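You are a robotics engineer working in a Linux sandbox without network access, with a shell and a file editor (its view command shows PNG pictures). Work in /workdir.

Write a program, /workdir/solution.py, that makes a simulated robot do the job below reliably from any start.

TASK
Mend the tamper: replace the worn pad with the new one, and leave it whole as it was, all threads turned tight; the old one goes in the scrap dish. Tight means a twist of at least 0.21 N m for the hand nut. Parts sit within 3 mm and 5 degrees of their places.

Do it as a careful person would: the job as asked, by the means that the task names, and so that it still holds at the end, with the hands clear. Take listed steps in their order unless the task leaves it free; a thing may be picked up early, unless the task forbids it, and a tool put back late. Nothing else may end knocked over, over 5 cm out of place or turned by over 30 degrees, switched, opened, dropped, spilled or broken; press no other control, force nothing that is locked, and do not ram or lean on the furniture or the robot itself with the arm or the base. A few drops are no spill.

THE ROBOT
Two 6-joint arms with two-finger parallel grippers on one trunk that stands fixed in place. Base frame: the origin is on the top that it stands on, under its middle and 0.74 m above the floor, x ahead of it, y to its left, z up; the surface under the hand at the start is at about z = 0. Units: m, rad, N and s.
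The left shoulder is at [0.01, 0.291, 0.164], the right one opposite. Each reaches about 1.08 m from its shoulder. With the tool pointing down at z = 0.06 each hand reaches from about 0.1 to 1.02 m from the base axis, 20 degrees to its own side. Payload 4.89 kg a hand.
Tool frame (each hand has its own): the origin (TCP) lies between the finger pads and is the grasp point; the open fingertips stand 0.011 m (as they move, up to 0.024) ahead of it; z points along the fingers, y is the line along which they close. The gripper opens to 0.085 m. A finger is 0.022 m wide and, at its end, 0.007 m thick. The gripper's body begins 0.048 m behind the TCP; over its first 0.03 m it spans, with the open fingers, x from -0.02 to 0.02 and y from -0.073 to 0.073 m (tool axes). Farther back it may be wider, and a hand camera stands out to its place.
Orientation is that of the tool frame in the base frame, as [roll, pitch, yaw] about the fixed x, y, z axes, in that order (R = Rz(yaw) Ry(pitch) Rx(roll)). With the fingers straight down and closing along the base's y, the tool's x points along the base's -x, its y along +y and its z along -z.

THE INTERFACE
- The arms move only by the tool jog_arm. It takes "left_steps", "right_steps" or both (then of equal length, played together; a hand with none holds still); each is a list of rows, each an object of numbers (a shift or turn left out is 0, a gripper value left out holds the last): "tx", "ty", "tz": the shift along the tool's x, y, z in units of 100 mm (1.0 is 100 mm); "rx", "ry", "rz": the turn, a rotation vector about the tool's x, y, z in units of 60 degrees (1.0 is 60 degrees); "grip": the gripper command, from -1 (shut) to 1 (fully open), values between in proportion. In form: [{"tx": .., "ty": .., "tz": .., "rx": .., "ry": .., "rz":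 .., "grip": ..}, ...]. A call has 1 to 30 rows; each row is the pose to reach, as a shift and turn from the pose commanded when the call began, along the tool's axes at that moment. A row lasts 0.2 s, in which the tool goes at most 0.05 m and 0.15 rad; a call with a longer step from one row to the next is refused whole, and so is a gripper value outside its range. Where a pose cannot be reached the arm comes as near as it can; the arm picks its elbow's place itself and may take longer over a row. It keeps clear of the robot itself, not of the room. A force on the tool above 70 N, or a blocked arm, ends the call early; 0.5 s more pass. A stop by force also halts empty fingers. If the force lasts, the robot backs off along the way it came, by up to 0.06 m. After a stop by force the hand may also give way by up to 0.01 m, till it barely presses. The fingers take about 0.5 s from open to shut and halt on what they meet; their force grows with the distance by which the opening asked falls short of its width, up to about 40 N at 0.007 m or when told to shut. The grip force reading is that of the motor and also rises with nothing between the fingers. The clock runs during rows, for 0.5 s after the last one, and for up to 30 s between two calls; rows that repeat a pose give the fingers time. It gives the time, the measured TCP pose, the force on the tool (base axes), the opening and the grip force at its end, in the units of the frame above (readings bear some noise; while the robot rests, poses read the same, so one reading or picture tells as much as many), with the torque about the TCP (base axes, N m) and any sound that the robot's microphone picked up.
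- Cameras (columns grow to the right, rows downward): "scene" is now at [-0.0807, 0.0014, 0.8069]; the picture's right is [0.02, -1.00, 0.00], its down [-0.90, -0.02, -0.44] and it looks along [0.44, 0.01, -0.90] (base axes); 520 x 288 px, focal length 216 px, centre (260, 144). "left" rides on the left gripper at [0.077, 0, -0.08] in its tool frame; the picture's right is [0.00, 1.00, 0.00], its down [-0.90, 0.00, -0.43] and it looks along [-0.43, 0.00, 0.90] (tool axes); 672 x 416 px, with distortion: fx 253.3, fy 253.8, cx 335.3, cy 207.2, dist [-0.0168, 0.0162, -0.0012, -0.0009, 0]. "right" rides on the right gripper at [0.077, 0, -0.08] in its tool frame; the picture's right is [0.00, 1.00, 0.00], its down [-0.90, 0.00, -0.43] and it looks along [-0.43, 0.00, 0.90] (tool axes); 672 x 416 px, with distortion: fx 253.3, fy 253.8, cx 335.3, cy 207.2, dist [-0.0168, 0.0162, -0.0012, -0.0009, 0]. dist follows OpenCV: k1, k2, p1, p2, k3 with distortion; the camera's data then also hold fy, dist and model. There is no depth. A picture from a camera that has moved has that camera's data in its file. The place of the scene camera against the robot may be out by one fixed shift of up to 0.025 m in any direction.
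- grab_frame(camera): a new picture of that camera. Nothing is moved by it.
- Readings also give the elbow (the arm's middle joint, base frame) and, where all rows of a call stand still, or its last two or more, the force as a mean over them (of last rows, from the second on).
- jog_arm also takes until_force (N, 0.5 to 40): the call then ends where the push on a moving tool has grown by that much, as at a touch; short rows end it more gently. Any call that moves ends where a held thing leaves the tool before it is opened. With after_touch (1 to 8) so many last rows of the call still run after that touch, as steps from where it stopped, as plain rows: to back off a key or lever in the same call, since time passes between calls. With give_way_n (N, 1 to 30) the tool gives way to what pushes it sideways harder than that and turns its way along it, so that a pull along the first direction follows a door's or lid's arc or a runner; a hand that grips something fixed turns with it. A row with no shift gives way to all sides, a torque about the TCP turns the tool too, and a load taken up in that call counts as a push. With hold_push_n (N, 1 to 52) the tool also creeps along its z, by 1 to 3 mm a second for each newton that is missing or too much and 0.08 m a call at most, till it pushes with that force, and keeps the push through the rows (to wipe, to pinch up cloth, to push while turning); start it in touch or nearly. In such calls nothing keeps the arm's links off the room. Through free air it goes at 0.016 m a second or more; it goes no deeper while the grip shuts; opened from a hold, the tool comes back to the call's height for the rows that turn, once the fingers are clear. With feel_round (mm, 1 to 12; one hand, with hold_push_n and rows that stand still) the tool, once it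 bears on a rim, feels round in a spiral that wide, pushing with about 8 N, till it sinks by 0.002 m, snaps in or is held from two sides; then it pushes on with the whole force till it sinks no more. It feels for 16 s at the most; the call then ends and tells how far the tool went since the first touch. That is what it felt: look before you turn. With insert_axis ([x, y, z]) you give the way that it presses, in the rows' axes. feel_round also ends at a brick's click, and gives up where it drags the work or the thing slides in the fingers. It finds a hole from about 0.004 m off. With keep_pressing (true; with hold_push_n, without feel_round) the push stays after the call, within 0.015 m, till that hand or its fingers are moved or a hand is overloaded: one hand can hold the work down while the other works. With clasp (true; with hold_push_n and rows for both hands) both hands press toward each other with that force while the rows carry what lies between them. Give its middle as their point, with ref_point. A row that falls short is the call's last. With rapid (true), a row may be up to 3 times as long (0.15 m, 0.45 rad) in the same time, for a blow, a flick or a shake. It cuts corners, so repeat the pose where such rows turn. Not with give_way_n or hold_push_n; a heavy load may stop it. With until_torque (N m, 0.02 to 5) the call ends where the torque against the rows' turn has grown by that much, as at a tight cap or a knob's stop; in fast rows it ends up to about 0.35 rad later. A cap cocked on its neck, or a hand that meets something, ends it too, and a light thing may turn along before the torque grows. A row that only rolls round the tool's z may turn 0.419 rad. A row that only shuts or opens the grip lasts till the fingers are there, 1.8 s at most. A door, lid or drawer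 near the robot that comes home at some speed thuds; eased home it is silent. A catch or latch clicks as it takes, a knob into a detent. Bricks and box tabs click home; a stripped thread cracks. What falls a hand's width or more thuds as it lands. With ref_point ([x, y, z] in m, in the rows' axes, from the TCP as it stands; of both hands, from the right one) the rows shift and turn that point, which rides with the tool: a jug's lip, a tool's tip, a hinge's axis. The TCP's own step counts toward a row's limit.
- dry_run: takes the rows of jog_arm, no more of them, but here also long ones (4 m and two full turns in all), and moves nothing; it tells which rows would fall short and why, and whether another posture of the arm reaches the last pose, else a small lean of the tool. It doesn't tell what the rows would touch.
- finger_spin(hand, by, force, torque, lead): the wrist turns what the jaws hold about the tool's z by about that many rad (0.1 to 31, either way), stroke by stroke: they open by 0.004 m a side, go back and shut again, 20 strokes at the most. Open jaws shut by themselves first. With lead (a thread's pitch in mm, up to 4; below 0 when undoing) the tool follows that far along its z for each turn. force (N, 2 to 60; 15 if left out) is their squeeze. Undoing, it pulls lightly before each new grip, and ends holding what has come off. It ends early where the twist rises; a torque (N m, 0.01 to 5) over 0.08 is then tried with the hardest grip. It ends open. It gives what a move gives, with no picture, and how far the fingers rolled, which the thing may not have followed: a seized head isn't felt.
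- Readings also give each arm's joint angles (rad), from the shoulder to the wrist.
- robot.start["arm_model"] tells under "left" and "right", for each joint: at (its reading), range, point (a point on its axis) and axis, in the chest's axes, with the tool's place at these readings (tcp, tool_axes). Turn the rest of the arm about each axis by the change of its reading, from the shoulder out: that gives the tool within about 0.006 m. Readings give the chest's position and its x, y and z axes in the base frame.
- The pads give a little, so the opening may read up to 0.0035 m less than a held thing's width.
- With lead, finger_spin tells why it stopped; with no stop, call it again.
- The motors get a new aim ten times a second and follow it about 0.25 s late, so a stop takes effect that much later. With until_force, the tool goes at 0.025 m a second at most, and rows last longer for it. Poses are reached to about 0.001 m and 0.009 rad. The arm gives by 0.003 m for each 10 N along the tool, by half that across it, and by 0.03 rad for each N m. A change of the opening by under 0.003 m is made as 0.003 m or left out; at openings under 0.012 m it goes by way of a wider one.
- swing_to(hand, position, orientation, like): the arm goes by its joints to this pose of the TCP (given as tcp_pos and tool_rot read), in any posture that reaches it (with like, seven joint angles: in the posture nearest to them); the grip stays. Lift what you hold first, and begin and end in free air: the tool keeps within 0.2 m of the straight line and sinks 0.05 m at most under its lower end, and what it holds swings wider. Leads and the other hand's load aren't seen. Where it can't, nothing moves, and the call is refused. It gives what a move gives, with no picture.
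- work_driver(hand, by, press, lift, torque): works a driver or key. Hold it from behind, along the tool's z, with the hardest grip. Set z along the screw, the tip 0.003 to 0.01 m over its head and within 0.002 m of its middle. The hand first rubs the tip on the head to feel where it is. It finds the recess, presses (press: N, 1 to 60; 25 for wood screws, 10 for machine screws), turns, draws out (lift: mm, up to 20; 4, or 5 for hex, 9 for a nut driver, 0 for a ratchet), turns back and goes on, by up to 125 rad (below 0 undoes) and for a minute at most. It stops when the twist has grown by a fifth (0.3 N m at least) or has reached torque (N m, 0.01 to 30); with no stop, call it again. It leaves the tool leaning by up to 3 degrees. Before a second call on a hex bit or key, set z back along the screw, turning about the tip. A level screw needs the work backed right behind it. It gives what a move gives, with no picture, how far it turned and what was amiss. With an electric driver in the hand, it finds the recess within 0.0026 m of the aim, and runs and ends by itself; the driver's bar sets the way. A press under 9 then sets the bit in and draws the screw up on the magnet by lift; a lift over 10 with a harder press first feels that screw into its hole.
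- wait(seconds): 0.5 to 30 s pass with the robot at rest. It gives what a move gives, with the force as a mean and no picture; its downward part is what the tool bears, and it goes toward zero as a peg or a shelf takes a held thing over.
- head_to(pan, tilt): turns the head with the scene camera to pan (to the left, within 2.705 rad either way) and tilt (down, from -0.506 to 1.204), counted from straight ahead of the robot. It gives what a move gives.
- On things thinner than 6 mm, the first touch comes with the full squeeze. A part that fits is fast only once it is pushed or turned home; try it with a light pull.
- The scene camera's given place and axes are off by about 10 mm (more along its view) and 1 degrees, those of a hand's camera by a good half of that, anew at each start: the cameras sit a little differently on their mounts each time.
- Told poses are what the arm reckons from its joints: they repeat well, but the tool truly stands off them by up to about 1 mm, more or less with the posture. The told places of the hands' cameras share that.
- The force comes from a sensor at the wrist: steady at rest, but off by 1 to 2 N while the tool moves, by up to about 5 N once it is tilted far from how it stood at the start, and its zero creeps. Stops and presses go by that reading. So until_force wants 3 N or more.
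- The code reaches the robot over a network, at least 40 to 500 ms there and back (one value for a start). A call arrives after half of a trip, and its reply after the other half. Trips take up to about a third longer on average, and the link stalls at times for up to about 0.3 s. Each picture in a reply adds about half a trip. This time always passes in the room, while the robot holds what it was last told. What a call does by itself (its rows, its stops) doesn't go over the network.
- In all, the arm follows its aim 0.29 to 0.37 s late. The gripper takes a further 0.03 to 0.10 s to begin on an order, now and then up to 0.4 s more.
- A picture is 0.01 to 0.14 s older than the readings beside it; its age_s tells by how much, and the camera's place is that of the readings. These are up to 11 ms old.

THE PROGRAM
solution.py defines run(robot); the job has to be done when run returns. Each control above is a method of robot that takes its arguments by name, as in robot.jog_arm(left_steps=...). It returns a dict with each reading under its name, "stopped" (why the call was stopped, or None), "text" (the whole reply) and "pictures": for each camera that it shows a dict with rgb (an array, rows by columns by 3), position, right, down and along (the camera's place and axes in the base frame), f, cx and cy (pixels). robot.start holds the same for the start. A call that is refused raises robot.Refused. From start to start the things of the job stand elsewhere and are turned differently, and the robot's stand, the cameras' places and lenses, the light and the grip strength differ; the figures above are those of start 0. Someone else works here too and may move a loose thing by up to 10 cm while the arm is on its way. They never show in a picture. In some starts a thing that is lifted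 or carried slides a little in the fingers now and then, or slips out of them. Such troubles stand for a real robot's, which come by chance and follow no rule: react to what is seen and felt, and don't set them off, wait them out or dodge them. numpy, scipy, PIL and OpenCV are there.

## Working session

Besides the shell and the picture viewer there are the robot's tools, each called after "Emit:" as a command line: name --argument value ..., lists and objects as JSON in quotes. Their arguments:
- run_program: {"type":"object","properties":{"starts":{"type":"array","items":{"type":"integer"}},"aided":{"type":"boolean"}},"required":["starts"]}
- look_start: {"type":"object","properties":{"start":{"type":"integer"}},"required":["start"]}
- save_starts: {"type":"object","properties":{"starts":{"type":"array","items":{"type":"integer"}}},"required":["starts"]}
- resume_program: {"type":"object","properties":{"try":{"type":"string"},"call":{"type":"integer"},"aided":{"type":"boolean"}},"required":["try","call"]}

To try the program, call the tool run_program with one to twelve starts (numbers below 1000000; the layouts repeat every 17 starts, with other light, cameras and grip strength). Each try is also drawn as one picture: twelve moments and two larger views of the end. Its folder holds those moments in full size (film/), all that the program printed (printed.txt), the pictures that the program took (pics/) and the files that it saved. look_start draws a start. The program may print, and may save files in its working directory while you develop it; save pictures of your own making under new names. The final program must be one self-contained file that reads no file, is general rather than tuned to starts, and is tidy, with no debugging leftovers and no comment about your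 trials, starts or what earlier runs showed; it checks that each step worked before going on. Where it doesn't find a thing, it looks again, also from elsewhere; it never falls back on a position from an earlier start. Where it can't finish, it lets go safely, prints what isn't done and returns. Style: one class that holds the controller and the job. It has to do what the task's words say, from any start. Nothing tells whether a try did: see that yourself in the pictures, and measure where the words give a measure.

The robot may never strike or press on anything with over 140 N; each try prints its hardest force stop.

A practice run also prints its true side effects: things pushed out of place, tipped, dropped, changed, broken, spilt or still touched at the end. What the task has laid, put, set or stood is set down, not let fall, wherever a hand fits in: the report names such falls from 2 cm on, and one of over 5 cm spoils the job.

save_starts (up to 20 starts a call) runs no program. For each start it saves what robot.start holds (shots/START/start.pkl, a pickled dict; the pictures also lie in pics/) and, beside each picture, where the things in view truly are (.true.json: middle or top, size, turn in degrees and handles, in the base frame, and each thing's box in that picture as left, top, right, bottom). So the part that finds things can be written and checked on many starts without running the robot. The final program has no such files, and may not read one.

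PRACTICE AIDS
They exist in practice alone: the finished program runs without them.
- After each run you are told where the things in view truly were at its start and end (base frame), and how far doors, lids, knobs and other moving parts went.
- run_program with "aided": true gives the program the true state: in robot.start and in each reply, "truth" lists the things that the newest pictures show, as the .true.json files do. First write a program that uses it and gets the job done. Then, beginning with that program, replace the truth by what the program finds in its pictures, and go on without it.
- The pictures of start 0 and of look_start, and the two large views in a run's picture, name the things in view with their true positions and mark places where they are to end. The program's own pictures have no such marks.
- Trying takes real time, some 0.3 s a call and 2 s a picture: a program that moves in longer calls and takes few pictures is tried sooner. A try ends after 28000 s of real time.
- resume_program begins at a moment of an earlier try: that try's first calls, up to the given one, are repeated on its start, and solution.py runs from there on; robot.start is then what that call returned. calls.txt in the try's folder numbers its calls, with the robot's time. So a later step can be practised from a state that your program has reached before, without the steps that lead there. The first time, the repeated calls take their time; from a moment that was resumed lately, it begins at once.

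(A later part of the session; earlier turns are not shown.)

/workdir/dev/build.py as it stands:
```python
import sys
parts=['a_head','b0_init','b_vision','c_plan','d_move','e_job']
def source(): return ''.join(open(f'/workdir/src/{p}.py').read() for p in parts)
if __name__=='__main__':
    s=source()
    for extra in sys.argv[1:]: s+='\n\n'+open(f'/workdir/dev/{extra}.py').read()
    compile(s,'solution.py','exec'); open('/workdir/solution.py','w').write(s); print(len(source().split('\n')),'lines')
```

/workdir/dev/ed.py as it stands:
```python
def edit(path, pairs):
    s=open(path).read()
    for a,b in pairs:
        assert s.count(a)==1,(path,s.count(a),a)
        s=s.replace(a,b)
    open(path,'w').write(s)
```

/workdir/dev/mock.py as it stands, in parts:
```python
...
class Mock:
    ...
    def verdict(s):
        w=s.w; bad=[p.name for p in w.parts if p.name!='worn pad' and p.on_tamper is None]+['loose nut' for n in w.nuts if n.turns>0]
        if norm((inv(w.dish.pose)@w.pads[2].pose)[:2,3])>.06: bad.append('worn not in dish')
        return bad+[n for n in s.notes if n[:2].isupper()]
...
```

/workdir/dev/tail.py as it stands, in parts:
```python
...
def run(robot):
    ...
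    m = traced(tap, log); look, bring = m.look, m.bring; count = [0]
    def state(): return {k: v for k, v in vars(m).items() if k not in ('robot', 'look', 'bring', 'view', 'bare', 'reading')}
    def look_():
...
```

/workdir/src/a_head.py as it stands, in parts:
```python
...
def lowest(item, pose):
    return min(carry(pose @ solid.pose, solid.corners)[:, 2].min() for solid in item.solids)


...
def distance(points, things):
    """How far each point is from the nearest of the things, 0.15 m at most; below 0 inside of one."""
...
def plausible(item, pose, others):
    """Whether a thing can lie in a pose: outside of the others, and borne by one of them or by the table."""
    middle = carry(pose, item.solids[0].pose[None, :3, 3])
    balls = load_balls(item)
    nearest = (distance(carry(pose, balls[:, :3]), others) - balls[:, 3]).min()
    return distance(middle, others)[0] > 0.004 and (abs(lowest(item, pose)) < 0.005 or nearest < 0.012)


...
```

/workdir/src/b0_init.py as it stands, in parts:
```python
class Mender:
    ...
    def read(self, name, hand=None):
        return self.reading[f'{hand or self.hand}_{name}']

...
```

Emit:
run_program --starts '[61,53,57,59,60,62,63,65,66,68,69,70]' --aided true

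```text
start 61: the program ran to its end; ended at 12 s after 5 calls; force stops 0; side effects: none; picture: runs/015_start61/film.png
truly, at the start (base frame, m): setting plate middle [0.389, 0.162, 0.059], turned -80.0 degrees; pad middle [0.374, 0.245, 0.046], turned -80.0 degrees; pad middle [0.384, 0.189, 0.046], turned -80.0 degrees; pad middle [0.188, 0.074, 0.031], turned -142.0 degrees; pad middle [0.403, 0.079, 0.046], turned -80.0 degrees; guide bar middle [0.389, 0.162, 0.058], turned -80.0 degrees; top bar middle [0.389, 0.162, 0.095], turned -80.0 degrees; spacer middle [0.412, 0.029, 0.076], turned -80.0 degrees; hand nut middle [0.366, 0.295, 0.11], turned -80.0 degrees; hand nut middle [0.412, 0.029, 0.11], turned -80.0 degrees; worn pad middle [0.393, 0.134, 0.046], turned -80.0 degrees; scrap dish top [0.193, -0.201, 0.004], turned -58.0 degrees; tamper leaflet middle [0.592, 0.122, 0.133], turned -95.0 degrees
truly, at the end (base frame, m): setting plate middle [0.389, 0.162, 0.059], turned -80.0 degrees; pad middle [0.374, 0.245, 0.046], turned -80.0 degrees; pad middle [0.384, 0.189, 0.046], turned -80.0 degrees; pad middle [0.188, 0.074, 0.031], turned -142.0 degrees; pad middle [0.403, 0.079, 0.046], turned -80.0 degrees; guide bar middle [0.389, 0.162, 0.058], turned -80.0 degrees; top bar middle [0.389, 0.162, 0.095], turned -80.0 degrees; hand nut middle [0.366, 0.295, 0.11], turned -80.0 degrees; hand nut middle [0.412, 0.029, 0.11], turned -80.0 degrees; worn pad middle [0.393, 0.134, 0.046], turned -80.0 degrees; scrap dish top [0.193, -0.201, 0.004], turned -58.0 degrees; tamper leaflet middle [0.592, 0.122, 0.133], turned -95.0 degrees
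CRASH ^^^^^^^^^^^^^^^^^^^^^^^^^^^^^^^^^^^^^^^^^^^^^^^^^^^^^^^^^^^^^^^^^^^^^^^^^^^^^^^^^^^^^^^^^^^^^^^^^^^^^^^^^^^^^^^^^^^^^^^^^^^^^^^^^^^^^^^^^
AttributeError: Can't get local object 'butter.<locals>.jog_'

t=11 1 setbacks

start 53: the program ran to its end; ended at 11 s after 5 calls; force stops 0; side effects: none; picture: runs/015_start53/film.png
truly, at the start (base frame, m): setting plate middle [0.278, 0.047, 0.059], turned -106.0 degrees; pad middle [0.301, 0.127, 0.046], turned -106.0 degrees; pad middle [0.286, 0.073, 0.046], turned -106.0 degrees; pad middle [0.27, 0.348, 0.031], turned 84.0 degrees; pad middle [0.255, -0.034, 0.046], turned -106.0 degrees; guide bar middle [0.278, 0.047, 0.058], turned -106.0 degrees; top bar middle [0.278, 0.047, 0.095], turned -106.0 degrees; hand nut middle [0.314, 0.176, 0.11], turned -106.0 degrees; hand nut middle [0.241, -0.083, 0.11], turned -106.0 degrees; worn pad middle [0.27, 0.02, 0.046], turned -106.0 degrees; scrap dish top [0.281, -0.226, 0.004], turned -101.0 degrees; tamper leaflet middle [0.528, 0.144, 0.133], turned -93.0 degrees; scrap dish middle [0.281, -0.226, 0.013], turned -101.0 degrees
truly, at the end (base frame, m): setting plate middle [0.278, 0.047, 0.059], turned -106.0 degrees; pad middle [0.301, 0.127, 0.046], turned -106.0 degrees; pad middle [0.286, 0.073, 0.046], turned -106.0 degrees; pad middle [0.27, 0.348, 0.031], turned 84.0 degrees; pad middle [0.255, -0.034, 0.046], turned -106.0 degrees; guide bar middle [0.278, 0.047, 0.058], turned -106.0 degrees; top bar middle [0.278, 0.047, 0.095], turned -106.0 degrees; hand nut middle [0.314, 0.176, 0.11], turned -106.0 degrees; hand nut middle [0.241, -0.083, 0.11], turned -106.0 degrees; worn pad middle [0.27, 0.02, 0.046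], turned -106.0 degrees; scrap dish top [0.281, -0.226, 0.004], turned -101.0 degrees; tamper leaflet middle [0.528, 0.144, 0.133], turned -93.0 degrees
CRASH ^^^^^^^^^^^^^^^^^^^^^^^^^^^^^^^^^^^^^^^^^^^^^^^^^^^^^^^^^^^^^^^^^^^^^^^^^^^^^^^^^^^^^^^^^^^^^^^^^^^^^^^^^^^^^^^^^^^^^^^^^^^^^^^^^^^^^^^^^
AttributeError: Can't get local object 'butter.<locals>.jog_'

t=10 1 setbacks

start 57: the program ran to its end; ended at 12 s after 5 calls; force stops 0; side effects: none; picture: runs/015_start57/film.png
truly, at the start (base frame, m): setting plate middle [0.278, 0.18, 0.059], turned -55.0 degrees; pad middle [0.23, 0.249, 0.046], turned -55.0 degrees; pad middle [0.262, 0.203, 0.046], turned -55.0 degrees; pad middle [0.2, 0.447, 0.031], turned 5.0 degrees; pad middle [0.326, 0.111, 0.046], turned -55.0 degrees; guide bar middle [0.278, 0.18, 0.058], turned -55.0 degrees; top bar middle [0.278, 0.18, 0.095], turned -55.0 degrees; hand nut middle [0.201, 0.291, 0.11], turned -55.0 degrees; hand nut middle [0.355, 0.069, 0.11], turned -55.0 degrees; worn pad middle [0.294, 0.157, 0.046], turned -55.0 degrees; scrap dish top [0.121, -0.188, 0.004], turned -105.0 degrees; tamper leaflet middle [0.585, 0.047, 0.133], turned -94.0 degrees
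truly, at the end (base frame, m): setting plate middle [0.278, 0.18, 0.059], turned -55.0 degrees; pad middle [0.23, 0.249, 0.046], turned -55.0 degrees; pad middle [0.262, 0.203, 0.046], turned -55.0 degrees; pad middle [0.2, 0.447, 0.031], turned 5.0 degrees; pad middle [0.326, 0.111, 0.046], turned -55.0 degrees; guide bar middle [0.278, 0.18, 0.058], turned -55.0 degrees; top bar middle [0.278, 0.18, 0.095], turned -55.0 degrees; hand nut middle [0.201, 0.291, 0.11], turned -55.0 degrees; hand nut middle [0.355, 0.069, 0.11], turned -55.0 degrees; worn pad middle [0.294, 0.157, 0.046], turned -55.0 degrees; scrap dish top [0.121, -0.188, 0.004], turned -105.0 degrees; tamper leaflet middle [0.585, 0.047, 0.133], turned -94.0 degrees
CRASH ^^^^^^^^^^^^^^^^^^^^^^^^^^^^^^^^^^^^^^^^^^^^^^^^^^^^^^^^^^^^^^^^^^^^^^^^^^^^^^^^^^^^^^^^^^^^^^^^^^^^^^^^^^^^^^^^^^^^^^^^^^^^^^^^^^^^^^^^^
AttributeError: Can't get local object 'butter.<locals>.jog_'

t=11 1 setbacks

start 59: the program ran to its end; ended at 12 s after 5 calls; force stops 0; side effects: none; picture: runs/015_start59/film.png
truly, at the start (base frame, m): setting plate middle [0.262, 0.09, 0.059], turned -163.0 degrees; guide bar middle [0.262, 0.09, 0.058], turned -163.0 degrees; top bar middle [0.262, 0.09, 0.095], turned -163.0 degrees; spacer middle [0.391, 0.13, 0.076], turned -163.0 degrees; hand nut middle [0.391, 0.13, 0.11], turned -163.0 degrees; hand nut middle [0.133, 0.051, 0.11], turned -163.0 degrees; scrap dish top [0.223, -0.179, 0.004], turned -114.0 degrees; tamper leaflet middle [0.603, 0.14, 0.133], turned -81.0 degrees; guide bushes carton middle [0.695, 0.57, 0.03], turned -86.0 degrees
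truly, at the end (base frame, m): setting plate middle [0.262, 0.09, 0.059], turned -163.0 degrees; pad middle [0.342, 0.115, 0.046], turned -163.0 degrees; pad middle [0.289, 0.098, 0.046], turned -163.0 degrees; pad middle [0.195, 0.409, 0.031], turned -46.0 degrees; pad middle [0.182, 0.066, 0.046], turned -163.0 degrees; guide bar middle [0.262, 0.09, 0.058], turned -163.0 degrees; top bar middle [0.262, 0.09, 0.095], turned -163.0 degrees; hand nut middle [0.391, 0.13, 0.11], turned -163.0 degrees; hand nut middle [0.133, 0.051, 0.11], turned -163.0 degrees; worn pad middle [0.235, 0.082, 0.046], turned -163.0 degrees; scrap dish top [0.223, -0.179, 0.004], turned -114.0 degrees; tamper leaflet middle [0.603, 0.14, 0.133], turned -81.0 degrees
CRASH ^^^^^^^^^^^^^^^^^^^^^^^^^^^^^^^^^^^^^^^^^^^^^^^^^^^^^^^^^^^^^^^^^^^^^^^^^^^^^^^^^^^^^^^^^^^^^^^^^^^^^^^^^^^^^^^^^^^^^^^^^^^^^^^^^^^^^^^^^
AttributeError: Can't get local object 'butter.<locals>.jog_'

t=11 1 setbacks

start 60: the program ran to its end; ended at 11 s after 5 calls; force stops 0; side effects: none; picture: runs/015_start60/film.png
truly, at the start (base frame, m): setting plate middle [0.249, -0.04, 0.059], turned -26.0 degrees; pad middle [0.305, 0.108, 0.031], turned 91.0 degrees; pad middle [0.325, -0.076, 0.046], turned -26.0 degrees; guide bar middle [0.249, -0.04, 0.058], turned -26.0 degrees; top bar middle [0.249, -0.04, 0.095], turned -26.0 degrees; hand nut middle [0.128, 0.018, 0.11], turned -26.0 degrees; hand nut middle [0.371, -0.098, 0.11], turned -26.0 degrees; worn pad middle [0.275, -0.052, 0.046], turned -26.0 degrees; scrap dish top [0.251, -0.349, 0.004], turned -94.0 degrees; tamper leaflet middle [0.601, -0.151, 0.133], turned -109.0 degrees
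truly, at the end (base frame, m): setting plate middle [0.249, -0.04, 0.059], turned -26.0 degrees; pad middle [0.174, -0.004, 0.046], turned -26.0 degrees; pad middle [0.224, -0.028, 0.046], turned -26.0 degrees; pad middle [0.305, 0.108, 0.031], turned 91.0 degrees; pad middle [0.325, -0.076, 0.046], turned -26.0 degrees; guide bar middle [0.249, -0.04, 0.058], turned -26.0 degrees; top bar middle [0.249, -0.04, 0.095], turned -26.0 degrees; spacer middle [0.128, 0.018, 0.076], turned -26.0 degrees; spacer middle [0.371, -0.098, 0.076], turned -26.0 degrees; hand nut middle [0.128, 0.018, 0.11], turned -26.0 degrees; hand nut middle [0.371, -0.098, 0.11], turned -26.0 degrees; worn pad middle [0.275, -0.052, 0.046], turned -26.0 degrees; scrap dish top [0.251, -0.349, 0.004], turned -94.0 degrees
CRASH ^^^^^^^^^^^^^^^^^^^^^^^^^^^^^^^^^^^^^^^^^^^^^^^^^^^^^^^^^^^^^^^^^^^^^^^^^^^^^^^^^^^^^^^^^^^^^^^^^^^^^^^^^^^^^^^^^^^^^^^^^^^^^^^^^^^^^^^^^
AttributeError: Can't get local object 'butter.<locals>.jog_'

t=10 1 setbacks

start 62: the program ran to its end; ended at 10 s after 5 calls; force stops 0; side effects: none; picture: runs/015_start62/film.png
truly, at the start (base frame, m): setting plate middle [0.259, 0.113, 0.059], turned -112.0 degrees; pad middle [0.27, 0.139, 0.046], turned -112.0 degrees; pad middle [0.247, 0.326, 0.031], turned -111.0 degrees; pad middle [0.228, 0.035, 0.046], turned -112.0 degrees; guide bar middle [0.259, 0.113, 0.058], turned -112.0 degrees; top bar middle [0.259, 0.113, 0.095], turned -112.0 degrees; hand nut middle [0.31, 0.238, 0.11], turned -112.0 degrees; hand nut middle [0.208, -0.012, 0.11], turned -112.0 degrees; worn pad middle [0.249, 0.087, 0.046], turned -112.0 degrees; scrap dish top [0.206, -0.167, 0.004], turned -97.0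 degrees; guide bushes carton middle [0.645, 0.62, 0.03], turned -86.0 degrees; tamper leaflet middle [0.571, 0.161, 0.133], turned -93.0 degrees
truly, at the end (base frame, m): setting plate middle [0.259, 0.113, 0.059], turned -112.0 degrees; pad middle [0.291, 0.191, 0.046], turned -112.0 degrees; pad middle [0.27, 0.139, 0.046], turned -112.0 degrees; pad middle [0.247, 0.326, 0.031], turned -111.0 degrees; pad middle [0.228, 0.035, 0.046], turned -112.0 degrees; guide bar middle [0.259, 0.113, 0.058], turned -112.0 degrees; top bar middle [0.259, 0.113, 0.095], turned -112.0 degrees; hand nut middle [0.31, 0.238, 0.11], turned -112.0 degrees; hand nut middle [0.208, -0.012, 0.11], turned -112.0 degrees; worn pad middle [0.249, 0.087, 0.046], turned -112.0 degrees; scrap dish top [0.206, -0.167, 0.004], turned -97.0 degrees; tamper leaflet middle [0.571, 0.161, 0.133], turned -93.0 degrees
CRASH ^^^^^^^^^^^^^^^^^^^^^^^^^^^^^^^^^^^^^^^^^^^^^^^^^^^^^^^^^^^^^^^^^^^^^^^^^^^^^^^^^^^^^^^^^^^^^^^^^^^^^^^^^^^^^^^^^^^^^^^^^^^^^^^^^^^^^^^^^
AttributeError: Can't get local object 'butter.<locals>.jog_'

t=10 1 setbacks

start 63: the program ran to its end; ended at 10 s after 5 calls; force stops 0; side effects: none; picture: runs/015_start63/film.png
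truly, at the start (base frame, m): setting plate middle [0.402, 0.114, 0.059], turned -73.0 degrees; pad middle [0.378, 0.195, 0.046], turned -73.0 degrees; pad middle [0.394, 0.141, 0.046], turned -73.0 degrees; pad middle [0.244, 0.389, 0.031], turned -34.0 degrees; pad middle [0.426, 0.034, 0.046], turned -73.0 degrees; guide bar middle [0.402, 0.114, 0.058], turned -73.0 degrees; top bar middle [0.402, 0.114, 0.095], turned -73.0 degrees; hand nut middle [0.364, 0.244, 0.11], turned -73.0 degrees; hand nut middle [0.441, -0.015, 0.11], turned -73.0 degrees; worn pad middle [0.41, 0.087, 0.046], turned -73.0 degrees; scrap dish top [0.217, 0.155, 0.004], turned 92.0 degrees; tamper leaflet middle [0.624, 0.203, 0.133], turned -87.0 degrees; scrap dish middle [0.217, 0.155, 0.013], turned 92.0 degrees
truly, at the end (base frame, m): setting plate middle [0.402, 0.114, 0.059], turned -73.0 degrees; pad middle [0.378, 0.195, 0.046], turned -73.0 degrees; pad middle [0.394, 0.141, 0.046], turned -73.0 degrees; pad middle [0.244, 0.389, 0.031], turned -34.0 degrees; pad middle [0.426, 0.034, 0.046], turned -73.0 degrees; guide bar middle [0.402, 0.114, 0.058], turned -73.0 degrees; top bar middle [0.402, 0.114, 0.095], turned -73.0 degrees; hand nut middle [0.364, 0.244, 0.11], turned -73.0 degrees; hand nut middle [0.441, -0.015, 0.11], turned -73.0 degrees; worn pad middle [0.41, 0.087, 0.046], turned -73.0 degrees; scrap dish top [0.217, 0.155, 0.004], turned 92.0 degrees; tamper leaflet middle [0.624, 0.203, 0.133], turned -87.0 degrees; scrap dish middle [0.217, 0.155, 0.013], turned 92.0 degrees
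CRASH ^^^^^^^^^^^^^^^^^^^^^^^^^^^^^^^^^^^^^^^^^^^^^^^^^^^^^^^^^^^^^^^^^^^^^^^^^^^^^^^^^^^^^^^^^^^^^^^^^^^^^^^^^^^^^^^^^^^^^^^^^^^^^^^^^^^^^^^^^
AttributeError: Can't get local object 'butter.<locals>.jog_'

t=10 1 setbacks

start 65: the program ran to its end; ended at 11 s after 5 calls; force stops 0; side effects: none; picture: runs/015_start65/film.png
truly, at the start (base frame, m): setting plate middle [0.229, 0.066, 0.059], turned -74.0 degrees; pad middle [0.206, 0.147, 0.046], turned -74.0 degrees; pad middle [0.221, 0.093, 0.046], turned -74.0 degrees; pad middle [0.421, 0.253, 0.031], turned -118.0 degrees; pad middle [0.252, -0.015, 0.046], turned -74.0 degrees; guide bar middle [0.229, 0.066, 0.058], turned -74.0 degrees; top bar middle [0.229, 0.066, 0.095], turned -74.0 degrees; hand nut middle [0.192, 0.196, 0.11], turned -74.0 degrees; hand nut middle [0.266, -0.064, 0.11], turned -74.0 degrees; worn pad middle [0.236, 0.039, 0.046], turned -74.0 degrees; scrap dish top [0.349, -0.208, 0.004], turned -119.0 degrees; tamper leaflet middle [0.622, 0.151, 0.133], turned -82.0 degrees; scrap dish middle [0.349, -0.208, 0.013], turned -119.0 degrees; guide bushes carton middle [0.695, 0.57, 0.03], turned -86.0 degrees
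truly, at the end (base frame, m): setting plate middle [0.229, 0.066, 0.059], turned -74.0 degrees; pad middle [0.206, 0.147, 0.046], turned -74.0 degrees; pad middle [0.221, 0.093, 0.046], turned -74.0 degrees; pad middle [0.421, 0.253, 0.031], turned -118.0 degrees; pad middle [0.252, -0.015, 0.046], turned -74.0 degrees; guide bar middle [0.229, 0.066, 0.058], turned -74.0 degrees; top bar middle [0.229, 0.066, 0.095], turned -74.0 degrees; spacer middle [0.192, 0.196, 0.076], turned -74.0 degrees; spacer middle [0.266, -0.064, 0.076], turned -74.0 degrees; hand nut middle [0.192, 0.196, 0.11], turned -74.0 degrees; hand nut middle [0.266, -0.064, 0.11], turned -74.0 degrees; worn pad middle [0.236, 0.039, 0.046], turned -74.0 degrees; scrap dish top [0.349, -0.208, 0.004], turned -119.0 degrees; tamper leaflet middle [0.622, 0.151, 0.133], turned -82.0 degrees
CRASH ^^^^^^^^^^^^^^^^^^^^^^^^^^^^^^^^^^^^^^^^^^^^^^^^^^^^^^^^^^^^^^^^^^^^^^^^^^^^^^^^^^^^^^^^^^^^^^^^^^^^^^^^^^^^^^^^^^^^^^^^^^^^^^^^^^^^^^^^^
AttributeError: Can't get local object 'butter.<locals>.jog_'

t=11 1 setbacks

start 66: the program ran to its end; ended at 10 s after 5 calls; force stops 0; side effects: none; picture: runs/015_start66/film.png
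truly, at the start (base frame, m): setting plate middle [0.263, 0.018, 0.059], turned -130.0 degrees; pad middle [0.317, 0.082, 0.046], turned -130.0 degrees; pad middle [0.281, 0.039, 0.046], turned -130.0 degrees; pad middle [0.271, 0.246, 0.031], turned -53.0 degrees; pad middle [0.208, -0.046, 0.046], turned -130.0 degrees; guide bar middle [0.263, 0.018, 0.058], turned -130.0 degrees; top bar middle [0.263, 0.018, 0.095], turned -130.0 degrees; spacer middle [0.35, 0.12, 0.076], turned -130.0 degrees; hand nut middle [0.35, 0.12, 0.11], turned -130.0 degrees; hand nut middle [0.175, -0.085, 0.11], turned -130.0 degrees; worn pad middle [0.244, -0.004, 0.046], turned -130.0 degrees; scrap dish top [0.238, -0.269, 0.004], turned -79.0 degrees; tamper leaflet middle [0.576, 0.036, 0.133], turned -106.0 degrees
truly, at the end (base frame, m): setting plate middle [0.263, 0.018, 0.059], turned -130.0 degrees; pad middle [0.317, 0.082, 0.046], turned -130.0 degrees; pad middle [0.281, 0.039, 0.046], turned -130.0 degrees; pad middle [0.271, 0.246, 0.031], turned -53.0 degrees; pad middle [0.208, -0.046, 0.046], turned -130.0 degrees; guide bar middle [0.263, 0.018, 0.058], turned -130.0 degrees; top bar middle [0.263, 0.018, 0.095], turned -130.0 degrees; hand nut middle [0.35, 0.12, 0.11], turned -130.0 degrees; hand nut middle [0.175, -0.085, 0.11], turned -130.0 degrees; worn pad middle [0.244, -0.004, 0.046], turned -130.0 degrees; scrap dish top [0.238, -0.269, 0.004], turned -79.0 degrees; tamper leaflet middle [0.576, 0.036, 0.133], turned -106.0 degrees
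CRASH ^^^^^^^^^^^^^^^^^^^^^^^^^^^^^^^^^^^^^^^^^^^^^^^^^^^^^^^^^^^^^^^^^^^^^^^^^^^^^^^^^^^^^^^^^^^^^^^^^^^^^^^^^^^^^^^^^^^^^^^^^^^^^^^^^^^^^^^^^
AttributeError: Can't get local object 'butter.<locals>.jog_'

t=10 1 setbacks

start 68: the program ran to its end; ended at 11 s after 5 calls; force stops 0; side effects: none; picture: runs/015_start68/film.png
truly, at the start (base frame, m): setting plate middle [0.267, 0.028, 0.059], turned -120.0 degrees; pad middle [0.309, 0.1, 0.046], turned -120.0 degrees; pad middle [0.281, 0.052, 0.046], turned -120.0 degrees; pad middle [0.138, 0.306, 0.031], turned 80.0 degrees; pad middle [0.226, -0.045, 0.046], turned -120.0 degrees; guide bar middle [0.267, 0.028, 0.058], turned -120.0 degrees; top bar middle [0.267, 0.028, 0.095], turned -120.0 degrees; spacer middle [0.334, 0.145, 0.076], turned -120.0 degrees; hand nut middle [0.334, 0.145, 0.11], turned -120.0 degrees; hand nut middle [0.2, -0.09, 0.11], turned -120.0 degrees; worn pad middle [0.254, 0.003, 0.046], turned -120.0 degrees; scrap dish top [0.259, -0.265, 0.004], turned -112.0 degrees; tamper leaflet middle [0.562, 0.147, 0.133], turned -104.0 degrees
truly, at the end (base frame, m): setting plate middle [0.267, 0.028, 0.059], turned -120.0 degrees; pad middle [0.309, 0.1, 0.046], turned -120.0 degrees; pad middle [0.281, 0.052, 0.046], turned -120.0 degrees; pad middle [0.138, 0.306, 0.031], turned 80.0 degrees; pad middle [0.226, -0.045, 0.046], turned -120.0 degrees; guide bar middle [0.267, 0.028, 0.058], turned -120.0 degrees; top bar middle [0.267, 0.028, 0.095], turned -120.0 degrees; hand nut middle [0.334, 0.145, 0.11], turned -120.0 degrees; hand nut middle [0.2, -0.09, 0.11], turned -120.0 degrees; worn pad middle [0.254, 0.003, 0.046], turned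 -120.0 degrees; scrap dish top [0.259, -0.265, 0.004], turned -112.0 degrees; tamper leaflet middle [0.562, 0.147, 0.133], turned -104.0 degrees
CRASH ^^^^^^^^^^^^^^^^^^^^^^^^^^^^^^^^^^^^^^^^^^^^^^^^^^^^^^^^^^^^^^^^^^^^^^^^^^^^^^^^^^^^^^^^^^^^^^^^^^^^^^^^^^^^^^^^^^^^^^^^^^^^^^^^^^^^^^^^^
AttributeError: Can't get local object 'butter.<locals>.jog_'

t=10 1 setbacks

start 69: the program ran to its end; ended at 11 s after 5 calls; force stops 0; side effects: none; picture: runs/015_start69/film.png
truly, at the start (base frame, m): setting plate middle [0.267, 0.038, 0.059], turned -67.0 degrees; pad middle [0.233, 0.115, 0.046], turned -67.0 degrees; pad middle [0.255, 0.063, 0.046], turned -67.0 degrees; pad middle [0.31, 0.251, 0.031], turned 33.0 degrees; pad middle [0.3, -0.04, 0.046], turned -67.0 degrees; guide bar middle [0.267, 0.038, 0.058], turned -67.0 degrees; top bar middle [0.267, 0.038, 0.095], turned -67.0 degrees; spacer middle [0.32, -0.086, 0.076], turned -67.0 degrees; hand nut middle [0.213, 0.161, 0.11], turned -67.0 degrees; hand nut middle [0.32, -0.086, 0.11], turned -67.0 degrees; worn pad middle [0.278, 0.012, 0.046], turned -67.0 degrees; scrap dish top [0.357, -0.246, 0.004], turned -89.0 degrees; tamper leaflet middle [0.541, 0.189, 0.133], turned -92.0 degrees; scrap dish middle [0.357, -0.246, 0.013], turned -89.0 degrees
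truly, at the end (base frame, m): setting plate middle [0.267, 0.038, 0.059], turned -67.0 degrees; pad middle [0.233, 0.115, 0.046], turned -67.0 degrees; pad middle [0.255, 0.063, 0.046], turned -67.0 degrees; pad middle [0.31, 0.251, 0.031], turned 33.0 degrees; pad middle [0.3, -0.04, 0.046], turned -67.0 degrees; guide bar middle [0.267, 0.038, 0.058], turned -67.0 degrees; top bar middle [0.267, 0.038, 0.095], turned -67.0 degrees; spacer middle [0.213, 0.161, 0.076], turned -67.0 degrees; spacer middle [0.32, -0.086, 0.076], turned -67.0 degrees; hand nut middle [0.213, 0.161, 0.11], turned -67.0 degrees; hand nut middle [0.32, -0.086, 0.11], turned -67.0 degrees; worn pad middle [0.278, 0.012, 0.046], turned -67.0 degrees; scrap dish top [0.357, -0.246, 0.004], turned -89.0 degrees; tamper leaflet middle [0.541, 0.189, 0.133], turned -92.0 degrees
CRASH ^^^^^^^^^^^^^^^^^^^^^^^^^^^^^^^^^^^^^^^^^^^^^^^^^^^^^^^^^^^^^^^^^^^^^^^^^^^^^^^^^^^^^^^^^^^^^^^^^^^^^^^^^^^^^^^^^^^^^^^^^^^^^^^^^^^^^^^^^
AttributeError: Can't get local object 'butter.<locals>.jog_'

t=10 1 setbacks

start 70: the program ran to its end; ended at 10 s after 5 calls; force stops 0; side effects: none; picture: runs/015_start70/film.png
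truly, at the start (base frame, m): setting plate middle [0.278, 0.047, 0.059], turned -106.0 degrees; pad middle [0.301, 0.127, 0.046], turned -106.0 degrees; pad middle [0.286, 0.073, 0.046], turned -106.0 degrees; pad middle [0.27, 0.348, 0.031], turned 84.0 degrees; pad middle [0.255, -0.034, 0.046], turned -106.0 degrees; guide bar middle [0.278, 0.047, 0.058], turned -106.0 degrees; top bar middle [0.278, 0.047, 0.095], turned -106.0 degrees; hand nut middle [0.314, 0.176, 0.11], turned -106.0 degrees; hand nut middle [0.241, -0.083, 0.11], turned -106.0 degrees; worn pad middle [0.27, 0.02, 0.046], turned -106.0 degrees; scrap dish top [0.281, -0.226, 0.004], turned -101.0 degrees; tamper leaflet middle [0.528, 0.144, 0.133], turned -93.0 degrees; scrap dish middle [0.281, -0.226, 0.013], turned -101.0 degrees
truly, at the end (base frame, m): setting plate middle [0.278, 0.047, 0.059], turned -106.0 degrees; pad middle [0.301, 0.127, 0.046], turned -106.0 degrees; pad middle [0.286, 0.073, 0.046], turned -106.0 degrees; pad middle [0.27, 0.348, 0.031], turned 84.0 degrees; pad middle [0.255, -0.034, 0.046], turned -106.0 degrees; guide bar middle [0.278, 0.047, 0.058], turned -106.0 degrees; top bar middle [0.278, 0.047, 0.095], turned -106.0 degrees; hand nut middle [0.314, 0.176, 0.11], turned -106.0 degrees; hand nut middle [0.241, -0.083, 0.11], turned -106.0 degrees; worn pad middle [0.27, 0.02, 0.046], turned -106.0 degrees; scrap dish top [0.281, -0.226, 0.004], turned -101.0 degrees; tamper leaflet middle [0.528, 0.144, 0.133], turned -93.0 degrees
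CRASH ^^^^^^^^^^^^^^^^^^^^^^^^^^^^^^^^^^^^^^^^^^^^^^^^^^^^^^^^^^^^^^^^^^^^^^^^^^^^^^^^^^^^^^^^^^^^^^^^^^^^^^^^^^^^^^^^^^^^^^^^^^^^^^^^^^^^^^^^^
AttributeError: Can't get local object 'butter.<locals>.jog_'

t=10 1 setbacks
```

```bash
cd /workdir; python3 - <<'EOF'
exec(open('dev/ed.py').read())
edit('dev/tail.py',[("not in ('robot', 'look', 'bring', 'view', 'bare', 'reading')}","not in ('robot', 'look', 'bring', 'jog', 'persist', 'view', 'bare', 'reading')}")])
EOF
python3 dev/build.py trace butter tail
mkdir -p /tmp/hx && cd /tmp/hx && cat > t.py <<'EOF'
import sys; sys.argv=['x']; __name__='m'
exec(open('/workdir/dev/mock.py').read())
for f in ('trace','butter','tail'): exec(open('/workdir/dev/%s.py'%f).read())
m=Mock(1,0); run(m); print(m.verdict())
EOF
python3 t.py | tail -12; grep -E "DROP|!!" log.txt | head -20; rm -rf /workdir/runs/015_*/pics
```

```text
1258 lines
Still running in the background as job /tmp/bash_jobs.1000/99f28efd0328 (pid 6600).
```

```bash
cd /tmp/hx; grep -E "DROP|!!" log.txt | head -20; tail -30 log.txt | cut -c1-200
```

```text
 351.6     DROP hand nut row 3 of 6
 355.3     !! approach(<generator object Mender) RuntimeError('the hand nut slipped out of the fingers')
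 466.4     DROP spacer row 3 of 7
 470.3     !! approach(<generator object Mender) RuntimeError('the spacer slipped out of the fingers')
 560.8     DROP worn pad row 6 of 9
 565.1     !! approach(<generator object Mender) RuntimeError('the worn pad slipped out of the fingers')
 640.1   !! reach_for(worn pad, scrap dish) RuntimeError('no way to grip the worn pad')
 689.7   !! reach_for(worn pad, scrap dish) RuntimeError('no way to grip the worn pad')
 761.9   !! reach_for(worn pad, scrap dish) RuntimeError('no way to grip the worn pad')
 781.1   LOOK 91 call 466 
 781.1   refine(worn pad, [view]) -> 0.04567 <0.3402 -0.1703 0.0100 h-0.0 t0.0>
 781.1   find(worn pad, [])
 781.1    approach(<generator object Mender)
 781.1     in_reach([6]) -> True
 784.0    .. -> [<0.3402 -0.0903 0.2600 h120.0 t0.0>] left <0.3400 -0.0900 0.2600 h120.0 t0.0> F [0, 0, 0.0] T 0 g 0.032
 784.0    LOOK 92 call 469 
 784.0    approach(<generator object Mender)
 784.0     in_reach([17]) -> True
 789.1    .. -> [<0.3402 -0.2503 0.2600 h0.0 t0.0>] left <0.3400 -0.2500 0.2600 h0.0 t0.0> F [0, 0, 0.0] T 0 g 0.032
 789.1    LOOK 93 call 472 
 789.1    recognise(worn pad, [view view]) -> True <0.3273 -0.3010 -0.0231 h-0.0 t0.0>
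 789.1   find(worn pad, []) -> None <0.3273 -0.3010 -0.0231 h-0.0 t0.0>
 789.1   approach(<generator object Mender)
 789.1   .. -> None left <0.3400 -0.2500 0.2600 h0.0 t0.0> F [0, 0, 0.0] T 0 g 0.032
 789.1   find(worn pad)
 789.1    approach(<generator object Mender)
 789.1     in_reach([<0.3273 -0.2210 0.2600 h0.0 t0.0>]) -> True
 791.0    .. -> [<0.3273 -0.2210 0.2600 h0.0 t0.0>] left <0.3270 -0.2210 0.2600 h0.0 t0.0> F [0, 0, 0.0] T 0 g 0.032
 791.0    LOOK 94 call 475 
 791.0    approach(<generator object Mender)
 791.0     park()
 796.0     in_reach([15]) -> True
 800.3    .. -> [<0.3273 -0.3810 0.2600 h0.0 t0.0>] right <0.3270 -0.3810 0.2600 h0.0 t0.0> F [0, 0, 0.0] T 0 g 0.032
 800.3    LOOK 95 call 479 
 800.3    recognise(worn pad, [view view]) -> False <0.3273 -0.3010 -0.0231 h-0.0 t0.0>
 800.3    approach(<generator object Mender)
 800.3     in_reach([6]) -> True
 803.2    .. -> [<0.4200 -0.2000 0.3800 h-0.0 t25.8>] right <0.4200 -0.2000 0.3800 h0.0 t26.0> F [0, 0, 0.0] T 0 g 0.032
 803.2    LOOK 96 call 482 
```

```bash
kill -- -$(cat /tmp/bash_jobs.1000/99f28efd0328/pid); cd /workdir; python3 - <<'EOF'
exec(open('dev/ed.py').read())
edit('src/a_head.py',[('''    return distance(middle, others)[0] > 0.004 and (abs(lowest(item, pose)) < 0.005 or nearest < 0.012)
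''','''    foot = lowest(item, pose)
    return distance(middle, others)[0] > 0.004 and foot > -0.005 and (foot < 0.005 or nearest < 0.012)
''')])
EOF
python3 dev/build.py trace butter tail
```

```text
1259 lines
```

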